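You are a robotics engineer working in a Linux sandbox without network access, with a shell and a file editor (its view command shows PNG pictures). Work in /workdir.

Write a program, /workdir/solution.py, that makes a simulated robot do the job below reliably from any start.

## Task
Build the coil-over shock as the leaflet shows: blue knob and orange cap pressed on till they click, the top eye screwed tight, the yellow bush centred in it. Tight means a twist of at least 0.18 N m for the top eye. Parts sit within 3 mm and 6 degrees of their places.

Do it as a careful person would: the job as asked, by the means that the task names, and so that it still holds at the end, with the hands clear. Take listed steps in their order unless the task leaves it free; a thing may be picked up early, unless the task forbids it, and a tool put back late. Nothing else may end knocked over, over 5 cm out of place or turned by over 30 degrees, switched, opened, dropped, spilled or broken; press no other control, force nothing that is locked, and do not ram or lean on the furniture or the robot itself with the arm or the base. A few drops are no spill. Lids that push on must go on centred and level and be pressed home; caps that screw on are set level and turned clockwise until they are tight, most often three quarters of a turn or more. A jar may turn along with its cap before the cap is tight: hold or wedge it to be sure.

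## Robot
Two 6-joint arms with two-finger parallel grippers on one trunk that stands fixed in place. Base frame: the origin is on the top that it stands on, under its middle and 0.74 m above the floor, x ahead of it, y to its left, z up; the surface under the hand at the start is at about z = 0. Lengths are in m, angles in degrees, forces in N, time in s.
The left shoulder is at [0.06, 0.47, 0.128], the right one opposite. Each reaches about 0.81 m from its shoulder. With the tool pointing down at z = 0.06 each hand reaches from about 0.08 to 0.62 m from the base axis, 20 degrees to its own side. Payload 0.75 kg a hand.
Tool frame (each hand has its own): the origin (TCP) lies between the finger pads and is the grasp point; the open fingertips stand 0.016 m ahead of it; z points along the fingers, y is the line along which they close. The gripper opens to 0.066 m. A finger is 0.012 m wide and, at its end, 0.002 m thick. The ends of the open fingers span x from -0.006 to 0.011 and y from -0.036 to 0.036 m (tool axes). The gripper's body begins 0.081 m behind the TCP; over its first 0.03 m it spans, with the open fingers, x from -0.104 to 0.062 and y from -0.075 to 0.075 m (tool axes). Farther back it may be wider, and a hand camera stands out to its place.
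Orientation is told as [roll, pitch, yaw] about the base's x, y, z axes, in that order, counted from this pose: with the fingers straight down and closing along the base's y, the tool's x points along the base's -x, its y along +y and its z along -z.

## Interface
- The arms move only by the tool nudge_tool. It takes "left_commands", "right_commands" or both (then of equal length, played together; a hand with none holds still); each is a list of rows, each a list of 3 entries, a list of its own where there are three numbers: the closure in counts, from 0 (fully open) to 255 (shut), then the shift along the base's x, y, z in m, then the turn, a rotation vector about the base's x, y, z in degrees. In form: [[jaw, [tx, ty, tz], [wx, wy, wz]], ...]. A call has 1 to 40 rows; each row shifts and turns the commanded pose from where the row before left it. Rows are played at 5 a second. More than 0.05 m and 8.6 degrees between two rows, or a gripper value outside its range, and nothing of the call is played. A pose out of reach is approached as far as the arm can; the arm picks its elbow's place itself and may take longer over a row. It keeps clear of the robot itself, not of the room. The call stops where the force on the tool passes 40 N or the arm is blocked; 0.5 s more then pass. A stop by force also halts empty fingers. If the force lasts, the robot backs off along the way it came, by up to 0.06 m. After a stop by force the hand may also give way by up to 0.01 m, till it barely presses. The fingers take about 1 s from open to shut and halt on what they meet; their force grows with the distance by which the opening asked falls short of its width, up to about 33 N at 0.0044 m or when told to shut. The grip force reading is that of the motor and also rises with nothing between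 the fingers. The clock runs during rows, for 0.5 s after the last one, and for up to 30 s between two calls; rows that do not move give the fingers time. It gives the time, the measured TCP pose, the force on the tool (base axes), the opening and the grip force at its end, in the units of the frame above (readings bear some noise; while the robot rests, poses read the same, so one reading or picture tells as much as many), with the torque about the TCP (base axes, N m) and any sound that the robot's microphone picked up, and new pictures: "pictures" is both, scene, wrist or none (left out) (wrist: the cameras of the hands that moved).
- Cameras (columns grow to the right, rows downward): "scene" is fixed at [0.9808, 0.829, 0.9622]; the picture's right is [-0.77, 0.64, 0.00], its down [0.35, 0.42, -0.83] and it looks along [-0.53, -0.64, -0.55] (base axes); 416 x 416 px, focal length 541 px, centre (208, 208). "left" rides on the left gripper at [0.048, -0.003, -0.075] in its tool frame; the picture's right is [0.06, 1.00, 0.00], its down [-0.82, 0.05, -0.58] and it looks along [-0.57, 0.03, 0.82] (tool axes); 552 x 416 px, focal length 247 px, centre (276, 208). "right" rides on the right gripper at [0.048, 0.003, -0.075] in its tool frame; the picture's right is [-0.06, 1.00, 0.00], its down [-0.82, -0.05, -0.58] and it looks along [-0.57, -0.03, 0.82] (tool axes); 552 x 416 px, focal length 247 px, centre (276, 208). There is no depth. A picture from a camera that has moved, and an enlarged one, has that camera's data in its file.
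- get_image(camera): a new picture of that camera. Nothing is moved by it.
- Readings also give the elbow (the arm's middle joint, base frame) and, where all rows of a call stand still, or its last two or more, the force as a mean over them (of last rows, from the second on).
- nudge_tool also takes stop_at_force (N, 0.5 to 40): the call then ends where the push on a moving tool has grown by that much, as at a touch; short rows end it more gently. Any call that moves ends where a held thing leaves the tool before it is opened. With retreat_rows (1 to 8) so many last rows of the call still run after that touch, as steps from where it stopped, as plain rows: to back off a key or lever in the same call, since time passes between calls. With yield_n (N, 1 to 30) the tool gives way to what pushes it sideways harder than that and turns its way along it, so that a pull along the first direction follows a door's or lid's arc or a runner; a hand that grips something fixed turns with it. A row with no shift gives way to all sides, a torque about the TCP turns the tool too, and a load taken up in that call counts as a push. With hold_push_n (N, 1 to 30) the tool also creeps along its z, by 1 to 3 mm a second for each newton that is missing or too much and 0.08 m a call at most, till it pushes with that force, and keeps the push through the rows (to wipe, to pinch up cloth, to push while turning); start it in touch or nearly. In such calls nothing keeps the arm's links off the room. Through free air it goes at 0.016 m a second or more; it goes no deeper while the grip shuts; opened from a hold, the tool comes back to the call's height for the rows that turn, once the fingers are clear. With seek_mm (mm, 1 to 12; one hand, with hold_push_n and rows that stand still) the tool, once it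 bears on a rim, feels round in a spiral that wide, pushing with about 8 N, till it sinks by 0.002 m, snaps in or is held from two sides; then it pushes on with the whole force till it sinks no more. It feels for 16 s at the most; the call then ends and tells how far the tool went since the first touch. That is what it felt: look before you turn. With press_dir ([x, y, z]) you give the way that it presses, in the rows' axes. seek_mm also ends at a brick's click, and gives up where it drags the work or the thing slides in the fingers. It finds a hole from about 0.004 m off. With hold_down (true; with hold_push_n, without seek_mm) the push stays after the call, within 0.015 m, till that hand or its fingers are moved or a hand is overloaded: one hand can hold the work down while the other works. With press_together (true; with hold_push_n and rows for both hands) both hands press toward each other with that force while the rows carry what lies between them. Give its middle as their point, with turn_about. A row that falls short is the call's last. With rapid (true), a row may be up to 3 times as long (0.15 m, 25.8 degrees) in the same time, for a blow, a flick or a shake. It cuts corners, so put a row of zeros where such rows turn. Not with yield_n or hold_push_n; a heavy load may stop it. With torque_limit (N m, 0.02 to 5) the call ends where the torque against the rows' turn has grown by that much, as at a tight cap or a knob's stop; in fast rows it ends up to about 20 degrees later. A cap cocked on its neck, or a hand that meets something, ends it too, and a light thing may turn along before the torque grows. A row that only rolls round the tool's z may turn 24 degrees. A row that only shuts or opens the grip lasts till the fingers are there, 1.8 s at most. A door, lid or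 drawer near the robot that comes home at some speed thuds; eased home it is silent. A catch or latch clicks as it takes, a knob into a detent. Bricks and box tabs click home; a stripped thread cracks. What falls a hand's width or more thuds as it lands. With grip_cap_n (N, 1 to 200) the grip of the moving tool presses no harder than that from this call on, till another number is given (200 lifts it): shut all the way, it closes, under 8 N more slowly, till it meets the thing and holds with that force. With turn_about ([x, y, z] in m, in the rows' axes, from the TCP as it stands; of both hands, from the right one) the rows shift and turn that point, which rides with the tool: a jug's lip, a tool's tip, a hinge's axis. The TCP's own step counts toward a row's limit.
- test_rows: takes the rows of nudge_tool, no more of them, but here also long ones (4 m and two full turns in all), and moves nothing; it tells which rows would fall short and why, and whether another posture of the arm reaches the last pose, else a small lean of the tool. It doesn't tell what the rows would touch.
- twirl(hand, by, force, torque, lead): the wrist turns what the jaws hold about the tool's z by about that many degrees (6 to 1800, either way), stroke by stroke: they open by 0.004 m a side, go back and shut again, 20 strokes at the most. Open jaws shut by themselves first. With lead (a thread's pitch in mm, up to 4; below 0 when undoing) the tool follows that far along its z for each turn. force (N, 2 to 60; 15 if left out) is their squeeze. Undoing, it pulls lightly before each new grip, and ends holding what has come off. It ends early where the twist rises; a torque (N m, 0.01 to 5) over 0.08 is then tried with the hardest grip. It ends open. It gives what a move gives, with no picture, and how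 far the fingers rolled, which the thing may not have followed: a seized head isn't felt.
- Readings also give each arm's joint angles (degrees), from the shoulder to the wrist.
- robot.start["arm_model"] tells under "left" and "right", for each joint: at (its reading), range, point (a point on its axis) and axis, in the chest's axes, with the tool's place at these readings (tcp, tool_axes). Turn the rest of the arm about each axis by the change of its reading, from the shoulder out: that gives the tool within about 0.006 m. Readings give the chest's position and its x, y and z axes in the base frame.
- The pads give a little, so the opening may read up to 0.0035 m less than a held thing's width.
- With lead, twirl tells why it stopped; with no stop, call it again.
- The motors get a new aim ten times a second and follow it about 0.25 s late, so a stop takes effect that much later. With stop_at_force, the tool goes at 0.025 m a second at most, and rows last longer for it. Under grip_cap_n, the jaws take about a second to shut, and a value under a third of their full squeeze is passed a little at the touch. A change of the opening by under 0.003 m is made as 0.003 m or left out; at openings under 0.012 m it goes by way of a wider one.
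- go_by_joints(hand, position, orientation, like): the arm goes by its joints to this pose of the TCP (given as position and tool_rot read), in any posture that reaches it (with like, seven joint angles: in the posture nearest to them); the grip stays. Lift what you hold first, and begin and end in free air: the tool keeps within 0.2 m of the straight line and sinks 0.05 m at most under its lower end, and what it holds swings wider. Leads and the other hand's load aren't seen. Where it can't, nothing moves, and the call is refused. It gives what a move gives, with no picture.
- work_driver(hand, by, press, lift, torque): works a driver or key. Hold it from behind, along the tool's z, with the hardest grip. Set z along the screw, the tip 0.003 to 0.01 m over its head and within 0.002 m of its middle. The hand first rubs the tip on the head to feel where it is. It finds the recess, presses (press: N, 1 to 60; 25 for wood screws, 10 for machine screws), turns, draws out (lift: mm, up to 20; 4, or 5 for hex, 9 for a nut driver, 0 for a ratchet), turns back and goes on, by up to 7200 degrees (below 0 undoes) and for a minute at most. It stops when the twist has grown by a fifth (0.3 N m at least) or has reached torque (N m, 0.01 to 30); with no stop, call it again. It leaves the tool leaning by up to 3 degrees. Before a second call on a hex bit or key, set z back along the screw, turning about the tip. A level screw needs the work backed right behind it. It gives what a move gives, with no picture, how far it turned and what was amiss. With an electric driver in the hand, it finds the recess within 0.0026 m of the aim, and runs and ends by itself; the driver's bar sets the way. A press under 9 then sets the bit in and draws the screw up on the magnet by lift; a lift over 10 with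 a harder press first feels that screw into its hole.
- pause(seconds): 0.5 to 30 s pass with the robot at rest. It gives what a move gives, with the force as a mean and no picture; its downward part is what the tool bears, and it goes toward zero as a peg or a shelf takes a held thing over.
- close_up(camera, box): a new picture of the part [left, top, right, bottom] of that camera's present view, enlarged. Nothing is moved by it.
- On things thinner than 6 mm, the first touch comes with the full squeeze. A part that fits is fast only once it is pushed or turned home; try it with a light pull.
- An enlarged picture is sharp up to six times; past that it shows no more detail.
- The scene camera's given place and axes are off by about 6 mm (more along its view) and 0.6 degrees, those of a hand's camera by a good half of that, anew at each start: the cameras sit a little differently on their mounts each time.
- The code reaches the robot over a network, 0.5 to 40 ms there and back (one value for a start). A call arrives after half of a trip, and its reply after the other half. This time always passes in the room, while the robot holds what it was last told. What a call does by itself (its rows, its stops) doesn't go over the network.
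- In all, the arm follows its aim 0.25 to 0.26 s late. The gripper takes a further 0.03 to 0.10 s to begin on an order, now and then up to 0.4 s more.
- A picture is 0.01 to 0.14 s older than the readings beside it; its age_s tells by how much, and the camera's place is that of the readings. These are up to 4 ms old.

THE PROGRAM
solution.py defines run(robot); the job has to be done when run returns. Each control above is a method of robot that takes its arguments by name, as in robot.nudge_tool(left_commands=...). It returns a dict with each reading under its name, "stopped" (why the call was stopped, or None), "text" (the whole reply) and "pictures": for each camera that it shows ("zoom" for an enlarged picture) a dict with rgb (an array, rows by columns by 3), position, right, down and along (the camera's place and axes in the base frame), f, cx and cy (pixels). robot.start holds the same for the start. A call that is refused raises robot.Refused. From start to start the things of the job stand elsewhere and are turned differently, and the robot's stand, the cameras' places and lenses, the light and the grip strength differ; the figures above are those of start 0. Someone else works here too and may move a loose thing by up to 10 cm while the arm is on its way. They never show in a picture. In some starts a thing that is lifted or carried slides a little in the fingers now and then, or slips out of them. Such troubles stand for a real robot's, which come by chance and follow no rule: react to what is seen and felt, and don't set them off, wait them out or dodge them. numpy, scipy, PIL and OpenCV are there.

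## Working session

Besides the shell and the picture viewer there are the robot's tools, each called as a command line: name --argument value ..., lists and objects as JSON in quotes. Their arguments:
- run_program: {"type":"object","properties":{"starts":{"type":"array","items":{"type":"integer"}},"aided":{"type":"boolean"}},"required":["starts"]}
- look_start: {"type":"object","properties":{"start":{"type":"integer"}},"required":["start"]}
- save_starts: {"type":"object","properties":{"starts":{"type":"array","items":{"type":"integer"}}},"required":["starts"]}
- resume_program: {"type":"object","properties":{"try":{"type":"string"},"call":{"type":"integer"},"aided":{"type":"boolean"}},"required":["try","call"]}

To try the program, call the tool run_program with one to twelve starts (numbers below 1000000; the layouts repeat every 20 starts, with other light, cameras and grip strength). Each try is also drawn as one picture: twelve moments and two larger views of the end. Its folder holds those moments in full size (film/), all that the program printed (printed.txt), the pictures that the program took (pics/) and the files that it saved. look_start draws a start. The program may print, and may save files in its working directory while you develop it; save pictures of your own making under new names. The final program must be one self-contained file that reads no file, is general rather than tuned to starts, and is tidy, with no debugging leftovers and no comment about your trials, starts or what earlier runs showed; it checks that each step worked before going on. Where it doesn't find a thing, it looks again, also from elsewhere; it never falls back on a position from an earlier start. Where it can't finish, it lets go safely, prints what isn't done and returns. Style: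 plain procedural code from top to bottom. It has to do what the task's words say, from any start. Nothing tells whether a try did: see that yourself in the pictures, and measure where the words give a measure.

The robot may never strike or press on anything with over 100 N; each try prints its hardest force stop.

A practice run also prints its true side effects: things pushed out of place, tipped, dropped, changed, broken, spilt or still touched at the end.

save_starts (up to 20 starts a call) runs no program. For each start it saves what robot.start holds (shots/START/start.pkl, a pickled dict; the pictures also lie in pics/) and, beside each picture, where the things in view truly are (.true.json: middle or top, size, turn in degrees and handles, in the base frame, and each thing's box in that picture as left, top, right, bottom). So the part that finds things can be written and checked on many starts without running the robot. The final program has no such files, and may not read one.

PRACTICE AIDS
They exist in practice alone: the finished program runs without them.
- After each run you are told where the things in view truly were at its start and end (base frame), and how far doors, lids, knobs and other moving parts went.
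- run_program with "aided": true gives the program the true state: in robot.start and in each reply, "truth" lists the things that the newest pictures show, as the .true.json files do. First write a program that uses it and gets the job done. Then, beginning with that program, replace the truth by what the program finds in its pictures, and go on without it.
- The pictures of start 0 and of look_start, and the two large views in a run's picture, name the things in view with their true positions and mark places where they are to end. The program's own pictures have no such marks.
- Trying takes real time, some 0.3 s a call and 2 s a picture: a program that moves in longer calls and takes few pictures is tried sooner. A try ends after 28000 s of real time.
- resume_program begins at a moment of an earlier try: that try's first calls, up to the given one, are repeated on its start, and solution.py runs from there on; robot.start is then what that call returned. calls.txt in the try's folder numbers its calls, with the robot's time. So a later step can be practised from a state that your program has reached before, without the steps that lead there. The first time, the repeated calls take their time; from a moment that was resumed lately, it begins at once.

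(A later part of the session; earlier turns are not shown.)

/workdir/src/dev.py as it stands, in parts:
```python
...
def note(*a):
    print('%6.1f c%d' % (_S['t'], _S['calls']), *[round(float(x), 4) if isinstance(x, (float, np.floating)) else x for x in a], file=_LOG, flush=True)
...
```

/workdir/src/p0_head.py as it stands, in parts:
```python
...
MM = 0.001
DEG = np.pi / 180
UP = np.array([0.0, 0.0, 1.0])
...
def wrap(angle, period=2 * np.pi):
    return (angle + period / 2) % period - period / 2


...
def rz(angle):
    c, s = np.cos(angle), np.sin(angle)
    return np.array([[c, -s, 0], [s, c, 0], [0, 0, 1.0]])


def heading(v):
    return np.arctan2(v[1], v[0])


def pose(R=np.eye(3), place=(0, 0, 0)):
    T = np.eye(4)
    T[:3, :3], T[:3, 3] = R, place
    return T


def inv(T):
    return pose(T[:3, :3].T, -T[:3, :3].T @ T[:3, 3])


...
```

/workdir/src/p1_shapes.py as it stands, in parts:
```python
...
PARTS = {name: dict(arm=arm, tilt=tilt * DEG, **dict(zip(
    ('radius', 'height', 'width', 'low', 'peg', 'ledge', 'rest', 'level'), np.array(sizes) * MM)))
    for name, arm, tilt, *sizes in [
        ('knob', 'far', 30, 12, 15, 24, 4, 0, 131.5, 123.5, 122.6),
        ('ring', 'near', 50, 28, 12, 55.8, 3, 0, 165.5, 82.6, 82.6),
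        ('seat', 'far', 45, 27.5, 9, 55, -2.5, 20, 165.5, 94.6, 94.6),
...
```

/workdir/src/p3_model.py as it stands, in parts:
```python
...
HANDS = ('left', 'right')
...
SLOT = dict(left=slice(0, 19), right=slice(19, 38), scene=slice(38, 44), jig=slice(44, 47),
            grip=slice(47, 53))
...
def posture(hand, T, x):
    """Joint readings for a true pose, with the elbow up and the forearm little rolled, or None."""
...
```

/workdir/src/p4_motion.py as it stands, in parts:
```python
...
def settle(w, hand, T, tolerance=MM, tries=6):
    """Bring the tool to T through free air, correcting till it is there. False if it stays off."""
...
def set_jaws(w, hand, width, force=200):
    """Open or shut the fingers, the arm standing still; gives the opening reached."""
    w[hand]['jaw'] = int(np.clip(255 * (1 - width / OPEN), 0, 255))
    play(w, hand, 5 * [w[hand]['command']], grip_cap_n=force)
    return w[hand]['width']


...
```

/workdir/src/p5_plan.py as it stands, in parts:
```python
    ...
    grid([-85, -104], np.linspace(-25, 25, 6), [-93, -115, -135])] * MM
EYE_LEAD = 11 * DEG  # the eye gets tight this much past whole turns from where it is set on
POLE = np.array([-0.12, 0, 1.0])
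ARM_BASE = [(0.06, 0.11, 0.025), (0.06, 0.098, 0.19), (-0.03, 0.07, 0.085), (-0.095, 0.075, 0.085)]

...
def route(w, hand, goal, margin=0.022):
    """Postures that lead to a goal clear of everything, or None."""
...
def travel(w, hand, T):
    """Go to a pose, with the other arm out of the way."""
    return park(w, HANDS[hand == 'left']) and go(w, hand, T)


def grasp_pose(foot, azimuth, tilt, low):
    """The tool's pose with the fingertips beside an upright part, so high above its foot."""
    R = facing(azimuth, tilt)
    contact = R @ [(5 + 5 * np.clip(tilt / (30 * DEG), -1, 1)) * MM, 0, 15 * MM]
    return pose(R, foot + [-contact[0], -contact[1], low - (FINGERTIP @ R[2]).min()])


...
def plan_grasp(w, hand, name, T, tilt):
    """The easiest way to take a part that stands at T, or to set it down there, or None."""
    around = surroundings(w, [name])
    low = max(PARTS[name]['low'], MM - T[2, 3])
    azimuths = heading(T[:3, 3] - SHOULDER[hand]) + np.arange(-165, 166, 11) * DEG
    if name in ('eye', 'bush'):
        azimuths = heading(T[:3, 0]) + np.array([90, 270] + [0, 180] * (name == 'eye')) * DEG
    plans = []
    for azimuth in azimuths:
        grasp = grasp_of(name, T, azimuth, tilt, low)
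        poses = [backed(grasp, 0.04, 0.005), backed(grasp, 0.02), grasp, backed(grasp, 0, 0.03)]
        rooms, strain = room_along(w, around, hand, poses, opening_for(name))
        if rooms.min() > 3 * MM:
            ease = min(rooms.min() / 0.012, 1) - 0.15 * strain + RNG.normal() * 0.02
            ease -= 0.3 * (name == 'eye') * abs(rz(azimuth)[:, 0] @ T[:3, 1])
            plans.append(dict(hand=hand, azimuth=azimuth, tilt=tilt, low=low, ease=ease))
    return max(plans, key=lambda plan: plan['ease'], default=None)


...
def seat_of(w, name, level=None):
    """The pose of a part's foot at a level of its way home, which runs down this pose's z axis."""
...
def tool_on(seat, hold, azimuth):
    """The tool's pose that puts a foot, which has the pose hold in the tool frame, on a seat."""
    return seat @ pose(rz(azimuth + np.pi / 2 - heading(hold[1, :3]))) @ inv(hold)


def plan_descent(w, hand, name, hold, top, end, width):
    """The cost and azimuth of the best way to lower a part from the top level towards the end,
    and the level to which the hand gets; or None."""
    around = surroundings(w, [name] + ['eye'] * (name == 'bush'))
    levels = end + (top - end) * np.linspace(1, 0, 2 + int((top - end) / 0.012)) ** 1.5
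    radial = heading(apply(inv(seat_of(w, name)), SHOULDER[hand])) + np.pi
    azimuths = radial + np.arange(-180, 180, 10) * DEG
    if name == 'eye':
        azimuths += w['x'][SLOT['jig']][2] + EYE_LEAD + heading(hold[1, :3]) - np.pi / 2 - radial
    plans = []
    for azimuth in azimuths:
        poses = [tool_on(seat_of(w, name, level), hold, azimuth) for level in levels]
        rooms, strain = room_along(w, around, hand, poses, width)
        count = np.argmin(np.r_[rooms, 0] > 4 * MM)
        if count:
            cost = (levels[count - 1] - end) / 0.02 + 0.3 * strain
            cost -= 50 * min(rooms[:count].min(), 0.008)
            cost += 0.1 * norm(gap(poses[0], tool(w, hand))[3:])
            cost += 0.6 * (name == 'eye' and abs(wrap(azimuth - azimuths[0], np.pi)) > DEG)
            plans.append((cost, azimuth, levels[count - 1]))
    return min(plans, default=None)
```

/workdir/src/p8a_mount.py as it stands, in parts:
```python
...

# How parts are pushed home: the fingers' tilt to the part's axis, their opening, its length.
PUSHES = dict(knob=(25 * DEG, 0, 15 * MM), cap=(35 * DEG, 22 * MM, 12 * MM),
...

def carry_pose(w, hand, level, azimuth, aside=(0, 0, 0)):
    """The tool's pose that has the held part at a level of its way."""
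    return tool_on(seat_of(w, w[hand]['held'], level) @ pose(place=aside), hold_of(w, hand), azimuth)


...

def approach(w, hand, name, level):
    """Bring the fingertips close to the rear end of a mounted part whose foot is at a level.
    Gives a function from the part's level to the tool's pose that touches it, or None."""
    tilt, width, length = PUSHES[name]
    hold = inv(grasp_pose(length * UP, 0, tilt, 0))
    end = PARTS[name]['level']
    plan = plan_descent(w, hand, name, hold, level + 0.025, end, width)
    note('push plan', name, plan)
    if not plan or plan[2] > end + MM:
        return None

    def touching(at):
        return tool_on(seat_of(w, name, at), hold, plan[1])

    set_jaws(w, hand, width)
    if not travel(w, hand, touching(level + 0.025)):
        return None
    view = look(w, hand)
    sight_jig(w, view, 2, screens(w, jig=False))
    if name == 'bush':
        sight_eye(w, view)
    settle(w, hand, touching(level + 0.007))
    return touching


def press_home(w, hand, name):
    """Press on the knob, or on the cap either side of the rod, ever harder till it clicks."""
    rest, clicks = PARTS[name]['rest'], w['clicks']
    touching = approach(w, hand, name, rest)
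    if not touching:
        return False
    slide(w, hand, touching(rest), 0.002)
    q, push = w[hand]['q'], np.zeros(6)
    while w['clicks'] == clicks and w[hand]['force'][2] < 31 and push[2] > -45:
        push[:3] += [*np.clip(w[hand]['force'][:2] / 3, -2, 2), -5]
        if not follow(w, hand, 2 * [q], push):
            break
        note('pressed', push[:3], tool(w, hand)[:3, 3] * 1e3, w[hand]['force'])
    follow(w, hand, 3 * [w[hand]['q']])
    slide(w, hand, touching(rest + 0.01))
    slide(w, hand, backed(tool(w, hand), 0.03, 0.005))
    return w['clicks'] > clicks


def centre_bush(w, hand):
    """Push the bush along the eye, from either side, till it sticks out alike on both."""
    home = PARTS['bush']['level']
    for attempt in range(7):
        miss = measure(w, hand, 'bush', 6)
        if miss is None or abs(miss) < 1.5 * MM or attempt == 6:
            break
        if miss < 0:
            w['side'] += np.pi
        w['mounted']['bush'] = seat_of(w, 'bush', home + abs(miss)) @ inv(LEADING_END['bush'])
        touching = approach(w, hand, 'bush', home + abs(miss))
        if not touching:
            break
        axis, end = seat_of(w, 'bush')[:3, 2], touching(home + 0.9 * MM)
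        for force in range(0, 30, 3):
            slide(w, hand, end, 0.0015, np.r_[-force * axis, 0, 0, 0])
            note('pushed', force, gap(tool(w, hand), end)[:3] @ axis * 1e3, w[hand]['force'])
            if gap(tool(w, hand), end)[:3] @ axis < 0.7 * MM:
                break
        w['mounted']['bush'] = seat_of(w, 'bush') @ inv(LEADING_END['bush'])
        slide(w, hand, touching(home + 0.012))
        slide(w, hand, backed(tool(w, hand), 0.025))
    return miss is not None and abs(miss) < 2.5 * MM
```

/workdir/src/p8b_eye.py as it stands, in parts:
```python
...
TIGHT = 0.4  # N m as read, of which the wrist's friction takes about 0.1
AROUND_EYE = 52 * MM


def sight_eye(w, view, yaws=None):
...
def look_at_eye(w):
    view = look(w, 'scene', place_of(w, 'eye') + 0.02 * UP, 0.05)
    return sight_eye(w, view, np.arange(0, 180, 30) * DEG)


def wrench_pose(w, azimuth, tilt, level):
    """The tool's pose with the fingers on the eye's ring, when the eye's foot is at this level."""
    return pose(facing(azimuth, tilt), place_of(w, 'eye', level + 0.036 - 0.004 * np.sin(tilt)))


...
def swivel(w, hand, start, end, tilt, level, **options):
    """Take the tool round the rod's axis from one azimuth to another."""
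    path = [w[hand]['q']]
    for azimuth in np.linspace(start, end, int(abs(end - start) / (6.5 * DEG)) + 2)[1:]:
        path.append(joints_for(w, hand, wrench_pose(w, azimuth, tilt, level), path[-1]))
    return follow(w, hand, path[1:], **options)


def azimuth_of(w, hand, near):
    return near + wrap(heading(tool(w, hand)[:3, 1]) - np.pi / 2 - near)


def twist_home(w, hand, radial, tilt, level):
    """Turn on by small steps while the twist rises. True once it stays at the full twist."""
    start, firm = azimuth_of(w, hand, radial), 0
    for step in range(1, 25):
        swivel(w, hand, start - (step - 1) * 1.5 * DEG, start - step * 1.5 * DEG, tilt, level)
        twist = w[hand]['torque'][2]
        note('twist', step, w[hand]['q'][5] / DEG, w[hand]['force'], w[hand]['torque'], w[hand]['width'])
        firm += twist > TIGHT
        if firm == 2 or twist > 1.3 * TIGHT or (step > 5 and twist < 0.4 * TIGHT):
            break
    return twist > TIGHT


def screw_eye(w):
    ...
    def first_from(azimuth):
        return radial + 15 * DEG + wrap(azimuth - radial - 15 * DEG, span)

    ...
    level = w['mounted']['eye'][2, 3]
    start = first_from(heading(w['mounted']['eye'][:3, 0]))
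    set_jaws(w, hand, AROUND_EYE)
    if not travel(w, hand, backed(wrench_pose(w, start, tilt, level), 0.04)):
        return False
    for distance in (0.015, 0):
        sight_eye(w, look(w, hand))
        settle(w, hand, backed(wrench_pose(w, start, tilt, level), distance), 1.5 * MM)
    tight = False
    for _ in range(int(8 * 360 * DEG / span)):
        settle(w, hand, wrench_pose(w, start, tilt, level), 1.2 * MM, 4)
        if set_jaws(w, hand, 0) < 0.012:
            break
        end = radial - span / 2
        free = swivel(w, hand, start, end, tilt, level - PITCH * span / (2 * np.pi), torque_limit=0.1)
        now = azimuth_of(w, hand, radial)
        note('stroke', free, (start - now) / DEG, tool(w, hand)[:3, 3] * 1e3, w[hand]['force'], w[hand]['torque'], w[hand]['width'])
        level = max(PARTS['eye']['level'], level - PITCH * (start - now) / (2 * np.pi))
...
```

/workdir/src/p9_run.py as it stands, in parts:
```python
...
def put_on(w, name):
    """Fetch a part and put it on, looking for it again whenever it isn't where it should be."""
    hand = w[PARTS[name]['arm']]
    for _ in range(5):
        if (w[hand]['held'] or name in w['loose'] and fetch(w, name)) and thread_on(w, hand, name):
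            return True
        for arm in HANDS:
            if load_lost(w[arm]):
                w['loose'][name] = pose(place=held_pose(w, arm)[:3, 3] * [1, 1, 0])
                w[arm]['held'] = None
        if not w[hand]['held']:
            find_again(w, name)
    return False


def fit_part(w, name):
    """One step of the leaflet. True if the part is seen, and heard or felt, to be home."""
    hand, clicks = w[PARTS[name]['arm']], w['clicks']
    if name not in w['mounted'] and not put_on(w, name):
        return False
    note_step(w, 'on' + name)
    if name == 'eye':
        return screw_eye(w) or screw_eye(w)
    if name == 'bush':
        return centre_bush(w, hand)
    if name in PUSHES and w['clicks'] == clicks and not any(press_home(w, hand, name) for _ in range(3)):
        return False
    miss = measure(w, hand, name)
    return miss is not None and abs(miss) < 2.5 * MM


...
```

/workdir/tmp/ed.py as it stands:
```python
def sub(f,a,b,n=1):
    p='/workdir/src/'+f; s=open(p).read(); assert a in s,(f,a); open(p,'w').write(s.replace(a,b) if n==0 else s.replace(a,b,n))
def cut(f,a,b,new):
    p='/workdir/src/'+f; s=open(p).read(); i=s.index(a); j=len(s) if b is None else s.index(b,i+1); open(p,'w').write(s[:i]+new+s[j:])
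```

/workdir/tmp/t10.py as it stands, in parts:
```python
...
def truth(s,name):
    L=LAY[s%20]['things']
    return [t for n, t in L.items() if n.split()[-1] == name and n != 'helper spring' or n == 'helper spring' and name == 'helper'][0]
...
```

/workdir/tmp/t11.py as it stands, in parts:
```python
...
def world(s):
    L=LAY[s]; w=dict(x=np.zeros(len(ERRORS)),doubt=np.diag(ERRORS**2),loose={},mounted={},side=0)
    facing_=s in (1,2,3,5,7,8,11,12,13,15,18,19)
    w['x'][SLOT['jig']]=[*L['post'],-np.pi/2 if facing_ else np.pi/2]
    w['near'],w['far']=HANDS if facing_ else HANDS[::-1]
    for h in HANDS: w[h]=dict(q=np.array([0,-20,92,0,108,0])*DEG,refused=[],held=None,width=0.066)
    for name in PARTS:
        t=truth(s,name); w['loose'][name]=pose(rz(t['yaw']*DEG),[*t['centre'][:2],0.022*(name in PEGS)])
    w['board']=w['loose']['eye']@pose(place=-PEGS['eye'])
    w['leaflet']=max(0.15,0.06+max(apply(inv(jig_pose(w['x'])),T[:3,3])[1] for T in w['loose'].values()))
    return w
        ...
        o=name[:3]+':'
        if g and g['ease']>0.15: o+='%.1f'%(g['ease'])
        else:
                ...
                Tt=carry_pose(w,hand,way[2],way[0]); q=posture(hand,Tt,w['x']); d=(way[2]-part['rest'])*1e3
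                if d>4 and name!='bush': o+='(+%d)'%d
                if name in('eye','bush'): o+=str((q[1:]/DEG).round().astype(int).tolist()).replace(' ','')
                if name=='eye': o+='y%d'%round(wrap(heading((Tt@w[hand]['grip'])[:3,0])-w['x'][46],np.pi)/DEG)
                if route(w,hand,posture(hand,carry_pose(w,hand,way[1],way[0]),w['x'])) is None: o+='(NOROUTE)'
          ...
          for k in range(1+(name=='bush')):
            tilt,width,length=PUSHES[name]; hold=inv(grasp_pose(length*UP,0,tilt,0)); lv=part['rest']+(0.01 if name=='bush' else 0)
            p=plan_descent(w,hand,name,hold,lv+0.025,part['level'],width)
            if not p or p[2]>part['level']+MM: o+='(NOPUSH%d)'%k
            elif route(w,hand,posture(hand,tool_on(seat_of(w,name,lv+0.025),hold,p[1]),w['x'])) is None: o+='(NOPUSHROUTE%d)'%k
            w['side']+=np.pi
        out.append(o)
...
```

```bash
cd /workdir && python3 - <<'E'
exec(open('tmp/ed.py').read())
sub('p5_plan.py',"(0.06, 0.098, 0.19)","(0.06, 0.093, 0.19)")
sub('p5_plan.py',"""            ease -= 0.3 * (name == 'eye') * abs(rz(azimuth)[:, 0] @ T[:3, 1])
""","")
cut('p5_plan.py',"    azimuths = radial + np.arange(-180, 180, 10)","        poses = [tool_on(seat_of","""    plans = []
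    for azimuth in radial + np.arange(-180, 180, 10) * DEG:
""")
sub('p5_plan.py',"""            cost += 0.6 * (name == 'eye' and abs(wrap(azimuth - azimuths[0], np.pi)) > DEG)
""","")
sub('p5_plan.py',"EYE_LEAD = 11 * DEG  # the eye gets tight this much past whole turns from where it is set on\n","")
cut('p8a_mount.py',"# How parts are pushed home","def carry_pose",'''# How parts are pushed home: the fingers' tilts to the part's axis, their opening, its length.
PUSHES = dict(knob=((25, 35, 10), 0, 15 * MM), cap=((35, 45), 22 * MM, 12 * MM),
              bush=((-60, -70, -48), 10 * MM, 32 * MM))


''')
cut('p8a_mount.py',"def approach(","    def touching(at):",'''def plan_push(w, name, level):
    """The hand, its hold and its azimuth that push a part home from a level best, or None."""
    tilts, width, length = PUSHES[name]
    home, plans = PARTS[name]['level'], []
    for hand in HANDS:
        for rank, tilt in enumerate(tilts):
            hold = inv(grasp_pose(length * UP, 0, tilt * DEG, 0))
            plan = plan_descent(w, hand, name, hold, level + 0.025, home, width)
            if plan and plan[2] < home + MM:
                cost = plan[0] + 0.1 * rank + 0.3 * (hand != w[PARTS[name]['arm']])
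                plans.append((cost, hand, hold, plan[1]))
    note('push plans', [(round(p[0], 2), p[1]) for p in plans])
    return min(plans, key=lambda plan: plan[0])[1:] if plans else None


def approach(w, name, level):
    """Bring the fingertips close to the rear end of a mounted part whose foot is at a level. Gives
    the hand, and a function from the part's level to the tool's pose that touches it; or None."""
    plan = plan_push(w, name, level)
    if not plan:
        return None
    hand, hold, azimuth = plan

''')
sub('p8a_mount.py',"return tool_on(seat_of(w, name, at), hold, plan[1])","return tool_on(seat_of(w, name, at), hold, azimuth)")
sub('p8a_mount.py',"    set_jaws(w, hand, width)\n    if not travel(w, hand, touching","    set_jaws(w, hand, PUSHES[name][1])\n    if not travel(w, hand, touching")
sub('p8a_mount.py',"    settle(w, hand, touching(level + 0.007))\n    return touching\n","    return (hand, touching) if settle(w, hand, touching(level + 0.007)) else None\n")
sub('p8a_mount.py',"def press_home(w, hand, name):","def press_home(w, name):")
sub('p8a_mount.py',"""    touching = approach(w, hand, name, rest)
    if not touching:
        return False
""","""    ready = approach(w, name, rest)
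    if not ready:
        return False
    hand, touching = ready
""")
sub('p8a_mount.py',"""        touching = approach(w, hand, 'bush', home + abs(miss))
        if not touching:
            break
""","""        ready = approach(w, 'bush', home + abs(miss))
        if not ready:
            w['side'] += np.pi * (miss < 0)
            continue
        hand, touching = ready
""")
sub('p9_run.py',"press_home(w, hand, name)","press_home(w, name)")
sub('p9_run.py',"for _ in range(5):","for _ in range(6):")
# eye: turn back to the leaflet's direction first
sub('p8b_eye.py',"AROUND_EYE = 52 * MM\n","AROUND_EYE = 52 * MM\nLEAD = 11 * DEG  # the thread takes whole turns, and this much more to get tight\n")
sub('p8b_eye.py',"def twist_home(",'''def turn_back(w, hand, radial, tilt, span):
    """Turn the eye backwards on the thread's start, so that it will end as the leaflet shows it."""
    level = PARTS['eye']['rest']
    for _ in range(4):
        yaw = heading(w['mounted']['eye'][:3, 0])
        angle = (w['x'][SLOT['jig']][2] + LEAD - yaw + 2 * DEG) % np.pi - 2 * DEG
        if angle < 2 * DEG:
            break
        start = radial - 15 * DEG + wrap(yaw - radial + 15 * DEG + min(angle, span) / 2, span)
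        start -= min(angle, span) / 2
        end = min(start + angle, radial + span / 2 + 15 * DEG)
        swivel(w, hand, azimuth_of(w, hand, radial), start, tilt, level)
        settle(w, hand, wrench_pose(w, start, tilt, level), 1.2 * MM, 4)
        set_jaws(w, hand, 0)
        swivel(w, hand, start, end, tilt, level)
        set_jaws(w, hand, AROUND_EYE)
        w['mounted']['eye'] = w['mounted']['eye'] @ pose(rz(end - start))
        look_at_eye(w)
        note('turned back', (end - start) / DEG)


def twist_home(''')
sub('p8b_eye.py',"    tight = False\n","""    turn_back(w, hand, radial, tilt, span)
    start = first_from(heading(w['mounted']['eye'][:3, 0]))
    swivel(w, hand, azimuth_of(w, hand, radial), start, tilt, level)
    tight = False
""")
s=open('tmp/t11.py').read()
s=s.replace("        t=truth(s,name); w['loose']","        try: t=truth(s,name)\n        except IndexError: t=dict(yaw=0,centre={(5,'cone'):[0.138,0.31],(5,'knob'):[0.05,0.14],(14,'packer'):[0.082,0.14]}.get((s,name),[0.3,0]))\n        w['loose']")
s=s.replace("""            tilt,width,length=PUSHES[name]; hold=inv(grasp_pose(length*UP,0,tilt,0)); lv=part['rest']+(0.01 if name=='bush' else 0)
            p=plan_descent(w,hand,name,hold,lv+0.025,part['level'],width)
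            if not p or p[2]>part['level']+MM: o+='(NOPUSH%d)'%k
            elif route(w,hand,posture(hand,tool_on(seat_of(w,name,lv+0.025),hold,p[1]),w['x'])) is None: o+='(NOPUSHROUTE%d)'%k
""","""            lv=part['rest']+(0.01 if name=='bush' else 0); p=plan_push(w,name,lv)
            if not p: o+='(NOPUSH%d)'%k
            elif route(w,p[0],posture(p[0],tool_on(seat_of(w,name,lv+0.025),p[1],p[2]),w['x'])) is None: o+='(NOPUSHROUTE%d)'%k
            elif p[0]!=hand: o+='(other%d)'%k
""")
s=s.replace("if name in('eye','bush'): o+=","if name in('bush',): o+=").replace("if name=='eye': o+='y","if 0: o+='y").replace("if d>4 and name!='bush'","if d>4 and name not in('bush','seat','packer')").replace("o+='%.1f'%(g['ease'])","o+='%d'%(10*g['ease'])")
open('tmp/t11.py','w').write(s)
E
python3 build.py; (python3 tmp/t11.py 0 10 > tmp/a.txt 2>&1 &  python3 tmp/t11.py 10 20 > tmp/b.txt 2>&1; wait); cat tmp/a.txt tmp/b.txt; ls runs/030_start5/state_oneye*  runs/030_start0/state_oneye*
```

```text
1966 lines; long: 
0 kno:Sr25 rin:7 sea:3 hel:7 cou:7 cap:9 pac:6 con:7 spr:10 per:7 eye:7 bus:7[15,97,79,-51,21](other1)
1 kno:8 rin:7 sea:3 hel:9 cou:Sr-25 cap:7 pac:4 con:7 spr:9 per:9 eye:7 bus:7[19,56,-25,97,86]
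2 kno:Sr10 rin:Sl25 sea:3 hel:5 cou:7 cap:9 pac:6 con:2 spr:10 per:7 eye:7 bus:7[17,65,38,78,-124]
3 kno:7 rin:6 sea:3 hel:3 cou:7 cap:10 pac:6 con:Sl-25 spr:10 per:7 eye:7 bus:7[18,63,-27,66,101]
4 kno:Sr25 rin:7 sea:3 hel:6 cou:7 cap:9 pac:6 con:7 spr:10 per:8 eye:3 bus:7[15,97,79,-51,21](other1)
5 kno:7 rin:7 sea:3 hel:7 cou:Sr-25 cap:7 pac:4 con:7 spr:10 per:9 eye:7 bus:7[19,56,-25,96,85]
6 kno:7 rin:7 sea:3 hel:7 cou:7 cap:9 pac:6 con:7 spr:7 per:10 eye:7 bus:7[13,99,78,-52,22](other1)
7 kno:Sl25 rin:7 sea:3 hel:7 cou:7 cap:9 pac:6 con:7 spr:10 per:8 eye:7 bus:7[-6,117,75,-28,17]
8 kno:Sl25 rin:Sl-5 sea:3 hel:9 cou:7 cap:9 pac:6 con:7 spr:9 per:10 eye:7 bus:8[13,68,-26,74,98]
9 kno:Sr25 rin:7 sea:3 hel:9 cou:9 cap:9 pac:6 con:7 spr:10 per:7 eye:7 bus:7[19,58,25,87,-90]
10 kno:Sr25 rin:7 sea:3 hel:7 cou:7 cap:8 pac:6 con:6 spr:7 per:9 eye:7 bus:7[13,99,78,-52,22](other1)
11 kno:Sl25 rin:7 sea:3 hel:10 cou:6 cap:9 pac:4 con:7 spr:10 per:9 eye:8 bus:Sr10[19,55,-26,106,83]
12 kno:Sl25 rin:7 sea:3 hel:6 cou:Sr-25 cap:7 pac:6 con:7 spr:10 per:9 eye:7 bus:7[16,60,-25,95,87]
13 kno:Sl25 rin:7 sea:3 hel:7 cou:Sr-5 cap:9 pac:6 con:7 spr:9 per:7 eye:7 bus:7[15,69,37,75,-122](other1)
14 kno:Sr25 rin:7 sea:3 hel:7 cou:7 cap:10 pac:6 con:Sr-25 spr:10 per:7 eye:8 bus:8[12,101,79,-56,23]
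15 kno:7 rin:7 sea:3 hel:7 cou:1 cap:7 pac:4 con:7 spr:9 per:9 eye:7 bus:Sr-5[19,56,-25,97,87]
16 kno:7 rin:7 sea:3 hel:7 cou:9 cap:9 pac:4 con:NONE spr:8 per:8 eye:6 bus:7[12,101,78,-53,24](other1)
17 kno:6 rin:7 sea:3 hel:7 cou:7 cap:10 pac:6 con:7 spr:7 per:7 eye:7 bus:8[13,99,78,-52,22](other1)
18 kno:Sl25 rin:7 sea:3 hel:7 cou:Sr-25 cap:7 pac:6 con:7 spr:9 per:8 eye:7 bus:7[13,68,-26,74,98]
19 kno:Sl25 rin:7 sea:3 hel:Sl10 cou:7 cap:7 pac:4 con:7 spr:9 per:10 eye:7 bus:7[16,60,-25,96,88]
runs/030_start0/state_oneye_545.pkl
runs/030_start5/state_oneye_523.pkl
```

```bash
cd /workdir && ls && wc -l src/*.py && python3 build.py && cat src/p5*.py
```

```text
__pycache__
build.py
core.py
dv.py
exp.py
kin.py
old
pics
runs
shapes.py
shots
solution.py
src
start0
tmp
vis.py
   42 src/dev.py
   99 src/p0_head.py
  131 src/p1_shapes.py
  292 src/p2_vision.py
  139 src/p3_model.py
  194 src/p4_motion.py
  252 src/p5_plan.py
  244 src/p6_find.py
  121 src/p7_handle.py
  220 src/p8a_mount.py
  145 src/p8b_eye.py
   64 src/p9_run.py
 1943 total
1966 lines; long: 
# ---------------------------------------------------------------------------------------------
# Keeping clear: routes and grasps
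# ---------------------------------------------------------------------------------------------

def skin(solids, step):
    """Points along the edges of convex solids."""
    lines = [line for solid in solids for line in solid['lines']]
    return np.vstack([np.linspace(a, b, int(norm(b - a) / step) + 2) for a, b in lines])


FINGER_SKIN = skin(FINGER_SOLIDS, 12 * MM)
PALM_SKIN = np.r_[
    grid([-24, 0, 24], np.linspace(-75, 75, 15), [-68, -111]),
    grid([45, 62], np.linspace(-30, 30, 6), [-81, -105, -130]),
    grid([-45, -65], np.linspace(-25, 25, 6), [-84, -110, -135]),
    grid([-85, -104], np.linspace(-25, 25, 6), [-93, -115, -135])] * MM
POLE = np.array([-0.12, 0, 1.0])
ARM_BASE = [(0.06, 0.11, 0.025), (0.06, 0.093, 0.19), (-0.03, 0.07, 0.085), (-0.095, 0.075, 0.085)]


def facing(azimuth, tilt):
    """The tool's orientation with its fingers tilted from straight down towards an azimuth."""
    return rz(azimuth) @ ry(np.pi - tilt)


def surroundings(w, but=()):
    """What stands about: upright cylinders (x, y, radius, top), the jig, the leaflet's distance."""
    jig = jig_pose(w['x'])
    flask = apply(jig, RESERVOIR)
    posts = [[*jig[:2, 3], r, top] for r, top in ((0.03, 0.052), (0.021, 0.083),
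                                                  (0.0165, 0.166), (0.013, BODY_TOP),
                                                  (0.006, ROD_TIP))]
    posts += [[*flask[:2], 0.018, 0.123], [*flask[:2], 0.004, STEM_TOP], [0, 0, 0.052, 0.06],
              [*(flask + jig[:3, 3])[:2] / 2, 0.025, 0.078]]
    posts += [[x, SHOULDER[hand][1], r, top] for hand in HANDS for x, r, top in ARM_BASE]
    posts += [[*apply(w['board'], peg)[:2], PARTS[name]['peg'], 0.027]
              for name, peg in PEGS.items() if name not in but]
    for name, T in {**w['loose'], **w['mounted']}.items():
        if name not in but:
            ends = apply(T, np.outer([0, 0.5, 1], UP) * PARTS[name]['height'])
            radius = PARTS[name]['radius']
            posts += [[*end[:2], radius, ends[:, 2].max() + radius * np.sin(lean(T))]
                      for end in (ends if lean(T) > 10 * DEG else ends[:1])]
    return dict(posts=np.array(posts), jig=inv(jig), board=inv(w['board']), leaflet=w['leaflet'])


def room_for(around, points, floor=True):
    """How far each point is from its surroundings."""
    posts, local = around['posts'], apply(around['jig'], points)
    x, y, z = points.T[:, :, None]
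    gaps = [np.maximum(np.hypot(x - posts[:, 0], y - posts[:, 1]) - posts[:, 2],
                       z - posts[:, 3]).min(1),
            (abs(local - [0.048, 0, 0]) - [0.095, 0.055, 0.014]).max(1),
            (abs(apply(around['board'], points)) - BOARD).max(1),
            np.maximum(0.86 * (around['leaflet'] + 0.6 * local[:, 2] - local[:, 1]),
                       local[:, 2] - 0.275),
            norm(np.cross(points, unit(POLE))) - 0.03]
    return np.min(gaps + floor * [points[:, 2]], 0)


def clearance(w, around, hand, q, width, load=None, floor=True):
    """How far the arm, and the points of a load given in its tool frame, are from all else."""
    T = tool_pose(hand, q, w['x'])
    finger = FINGER_SKIN + [0, width / 2, 0]
    points = np.r_[finger, finger * [1, -1, 1], PALM_SKIN, np.zeros((0, 3)) if load is None else load]
    _, _, elbow, wrist, _, _ = chain(hand, q)[1]
    links = np.r_[np.linspace(elbow, wrist, 8), np.linspace(wrist, apply(T, -0.12 * UP), 4)]
    return min(room_for(around, apply(T, points), floor).min(), room_for(around, links).min() - 0.04)


def was_refused(arm, q):
    return any(abs(q - refused).max() < 12 * DEG for refused in arm['refused'])


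def load_points(name, grip):
    """The outline of a held part, in the tool frame."""
    part = PARTS[name]
    rim = np.array([rz(a)[:, 0] for a in np.arange(16) * np.pi / 8]) * part['radius']
    levels = np.linspace(0, part['height'], 2 + int(part['height'] / 0.03))
    return apply(grip, np.vstack([rim + level * UP for level in levels]))


def route(w, hand, goal, margin=0.022):
    """Postures that lead to a goal clear of everything, or None."""
    arm, around = w[hand], surroundings(w)
    load = load_points(arm['held'], grip_pose(arm, w['x'])) if arm['held'] else None
    ends = np.array([arm['q'], goal])
    poses = [tool_pose(hand, q, w['x']) for q in ends]
    tight = [clearance(w, around, hand, q, arm['width'], load) - 3 * MM for q in ends]

    if tight[1] < -3 * MM or was_refused(arm, goal):
        return None

    def is_clear(q):
        need = min(margin, *(tight + 0.015 * norm(ends - q)))
        return clearance(w, around, hand, q, arm['width'], load) > need

    def raised(T, height):
        return posture(hand, shifted(T, UP * max(0, height - T[2, 3])), w['x'])

    plans = [[]] + [[raised(T, height) for T in poses] for height in (0.12, 0.2, 0.3, 0.36)]
    for i in range(400):
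        mix = RNG.random()
        via = [mix, 1 - mix] @ ends + RNG.normal(size=6) * [0.4, 0.4, 0.3, 0.2, 0.4, 0.3]
        lifted = [raised(T, T[2, 3] + RNG.uniform(0, 0.15)) for T in poses]
        plans.append([lifted[0], np.clip(via, JOINT_LOW, JOINT_HIGH), lifted[1]])
    for plan in plans:
        stops = [arm['q']] + [q for q in plan if q is not None] + [goal]
        if all(map(is_clear, stops)):
            legs = list(zip(stops, stops[1:]))
            path = [q for a, b in legs if abs(b - a).max() > DEG or b is goal
                    for q in np.linspace(a, b, int(abs(b - a).max() / (50 * DEG)) + 2)[1:]]
            if (not any(was_refused(arm, q) for q in path)
                    and all(is_clear(q) for a, b in legs for q in between(hand, a, b, 0.02))):
                return path
    return None


def go(w, hand, T):
    """Take the tool to a pose in free air. False if there is no way, or its load got lost."""
    goal = posture(hand, T, w['x'])
    for _ in range(4):
        path = None if goal is None or load_lost(w[hand]) else route(w, hand, goal)
        note('travel', hand, T[:3, 3], 'NO WAY' if path is None else (len(path), goal / DEG))
        if path is None:
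            break
        if all(swing(w, hand, q) for q in path):
            return True
    return False


def park(w, hand):
    T = pose(facing(0, 0), SHOULDER[hand] * [1, 1, 0] + [0.24, 0, 0.32])
    return norm(tool(w, hand)[:3, 3] - T[:3, 3]) < 0.03 or go(w, hand, T)


def travel(w, hand, T):
    """Go to a pose, with the other arm out of the way."""
    return park(w, HANDS[hand == 'left']) and go(w, hand, T)


def grasp_pose(foot, azimuth, tilt, low):
    """The tool's pose with the fingertips beside an upright part, so high above its foot."""
    R = facing(azimuth, tilt)
    contact = R @ [(5 + 5 * np.clip(tilt / (30 * DEG), -1, 1)) * MM, 0, 15 * MM]
    return pose(R, foot + [-contact[0], -contact[1], low - (FINGERTIP @ R[2]).min()])


def backed(T, distance, up=0.0):
    """A tool pose drawn back along the fingers, and raised."""
    return shifted(T, up * UP - distance * T[:3, 2])


def room_along(w, around, hand, poses, width):
    """The tool's clearance at each pose of a series, as far as the arm can follow them; and how
    awkward its posture gets."""
    q = posture(hand, poses[0], w['x'])
    rooms, strain = [], 0
    for T in poses if q is not None else []:
        before, q = q, joints_for(w, hand, T, q)
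        miss = gap(T, tool_pose(hand, q, w['x']))
        if (norm(miss[:3]) > MM or norm(miss[3:]) > 1.5 * DEG or abs(q - before).max() > 30 * DEG
                or (q < JOINT_LOW).any() or (q > JOINT_HIGH).any() or was_refused(w[hand], q)):
            break
        rooms.append(clearance(w, around, hand, q, width, floor=False))
        strain = max(strain, abs(q[3]) + abs(q[5]) / 2 + 4 * max(0, 0.95 - q[2]))
    return np.r_[rooms, np.full(len(poses) - len(rooms), -1.0)], strain


def opening_for(name):
    return min(OPEN, PARTS[name]['width'] + 0.022)


def grasp_of(name, T, azimuth, tilt, low):
    """The tool's pose that takes a part which stands at T; the bush is taken by its rear end."""
    return grasp_pose(T[:3, 3] - (name == 'bush') * 12 * MM * rz(azimuth)[:, 0], azimuth, tilt, low)


def plan_grasp(w, hand, name, T, tilt):
    """The easiest way to take a part that stands at T, or to set it down there, or None."""
    around = surroundings(w, [name])
    low = max(PARTS[name]['low'], MM - T[2, 3])
    azimuths = heading(T[:3, 3] - SHOULDER[hand]) + np.arange(-165, 166, 11) * DEG
    if name in ('eye', 'bush'):
        azimuths = heading(T[:3, 0]) + np.array([90, 270] + [0, 180] * (name == 'eye')) * DEG
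    plans = []
    for azimuth in azimuths:
        grasp = grasp_of(name, T, azimuth, tilt, low)
        poses = [backed(grasp, 0.04, 0.005), backed(grasp, 0.02), grasp, backed(grasp, 0, 0.03)]
        rooms, strain = room_along(w, around, hand, poses, opening_for(name))
        if rooms.min() > 3 * MM:
            ease = min(rooms.min() / 0.012, 1) - 0.15 * strain + RNG.normal() * 0.02
            plans.append(dict(hand=hand, azimuth=azimuth, tilt=tilt, low=low, ease=ease))
    return max(plans, key=lambda plan: plan['ease'], default=None)


def plan_staging(w, name):
    """A grasp for a part that its arm can't take well where it stands, a free place on the table
    where it can, and how to set it down there. None if there is no such way."""
    part, start = PARTS[name], w['loose'][name]
    taker = w[part['arm']]
    spots = grid(np.arange(0, 0.335, 0.03), np.arange(-0.39, 0.4, 0.03), [0])
    room = room_for(surroundings(w, [name]), spots - 0.05 * UP, False) - part['radius']
    for hand in sorted(HANDS, key=lambda hand: norm(start[:3, 3] - SHOULDER[hand])):
        awkward = sum(abs(norm(spots - SHOULDER[h]) - 0.38) for h in (hand, taker))
        order = np.argsort(awkward - 2 * np.minimum(room, 0.06))
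        for tilt in np.array([25, 10, 40, -5, -25]) * DEG:
            take = plan_grasp(w, hand, name, start, tilt)
            for spot in spots[order[room[order] > 0.02]][:25] if take and take['ease'] > 0.3 else []:
                T = pose(start[:3, :3], spot)
                again = plan_grasp(w, taker, name, T, part['tilt'])
                put = again and again['ease'] > 0.6 and plan_grasp(w, hand, name, T, tilt)
                if put and put['ease'] > 0.5:
                    return take, spot, put
    return None


def seat_of(w, name, level=None):
    """The pose of a part's foot at a level of its way home, which runs down this pose's z axis."""
    start = pose(place=apply(jig_pose(w['x']), RESERVOIR * (name == 'knob')))
    if name == 'bush':
        start = pose(w['mounted']['eye'][:3, :3] @ rz(w['side']) @ SIDEWAYS,
                     place_of(w, 'eye') + EYE_MIDDLE)
    return start @ pose(place=UP * (PARTS[name]['level'] if level is None else level))


def place_of(w, name, level=None):
    return seat_of(w, name, level)[:3, 3]


def tool_on(seat, hold, azimuth):
    """The tool's pose that puts a foot, which has the pose hold in the tool frame, on a seat."""
    return seat @ pose(rz(azimuth + np.pi / 2 - heading(hold[1, :3]))) @ inv(hold)


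def plan_descent(w, hand, name, hold, top, end, width):
    """The cost and azimuth of the best way to lower a part from the top level towards the end,
    and the level to which the hand gets; or None."""
    around = surroundings(w, [name] + ['eye'] * (name == 'bush'))
    levels = end + (top - end) * np.linspace(1, 0, 2 + int((top - end) / 0.012)) ** 1.5
    radial = heading(apply(inv(seat_of(w, name)), SHOULDER[hand])) + np.pi
    plans = []
    for azimuth in radial + np.arange(-180, 180, 10) * DEG:
        poses = [tool_on(seat_of(w, name, level), hold, azimuth) for level in levels]
        rooms, strain = room_along(w, around, hand, poses, width)
        count = np.argmin(np.r_[rooms, 0] > 4 * MM)
        if count:
            cost = (levels[count - 1] - end) / 0.02 + 0.3 * strain
            cost -= 50 * min(rooms[:count].min(), 0.008)
            cost += 0.1 * norm(gap(poses[0], tool(w, hand))[3:])
            plans.append((cost, azimuth, levels[count - 1]))
    return min(plans, default=None)
```

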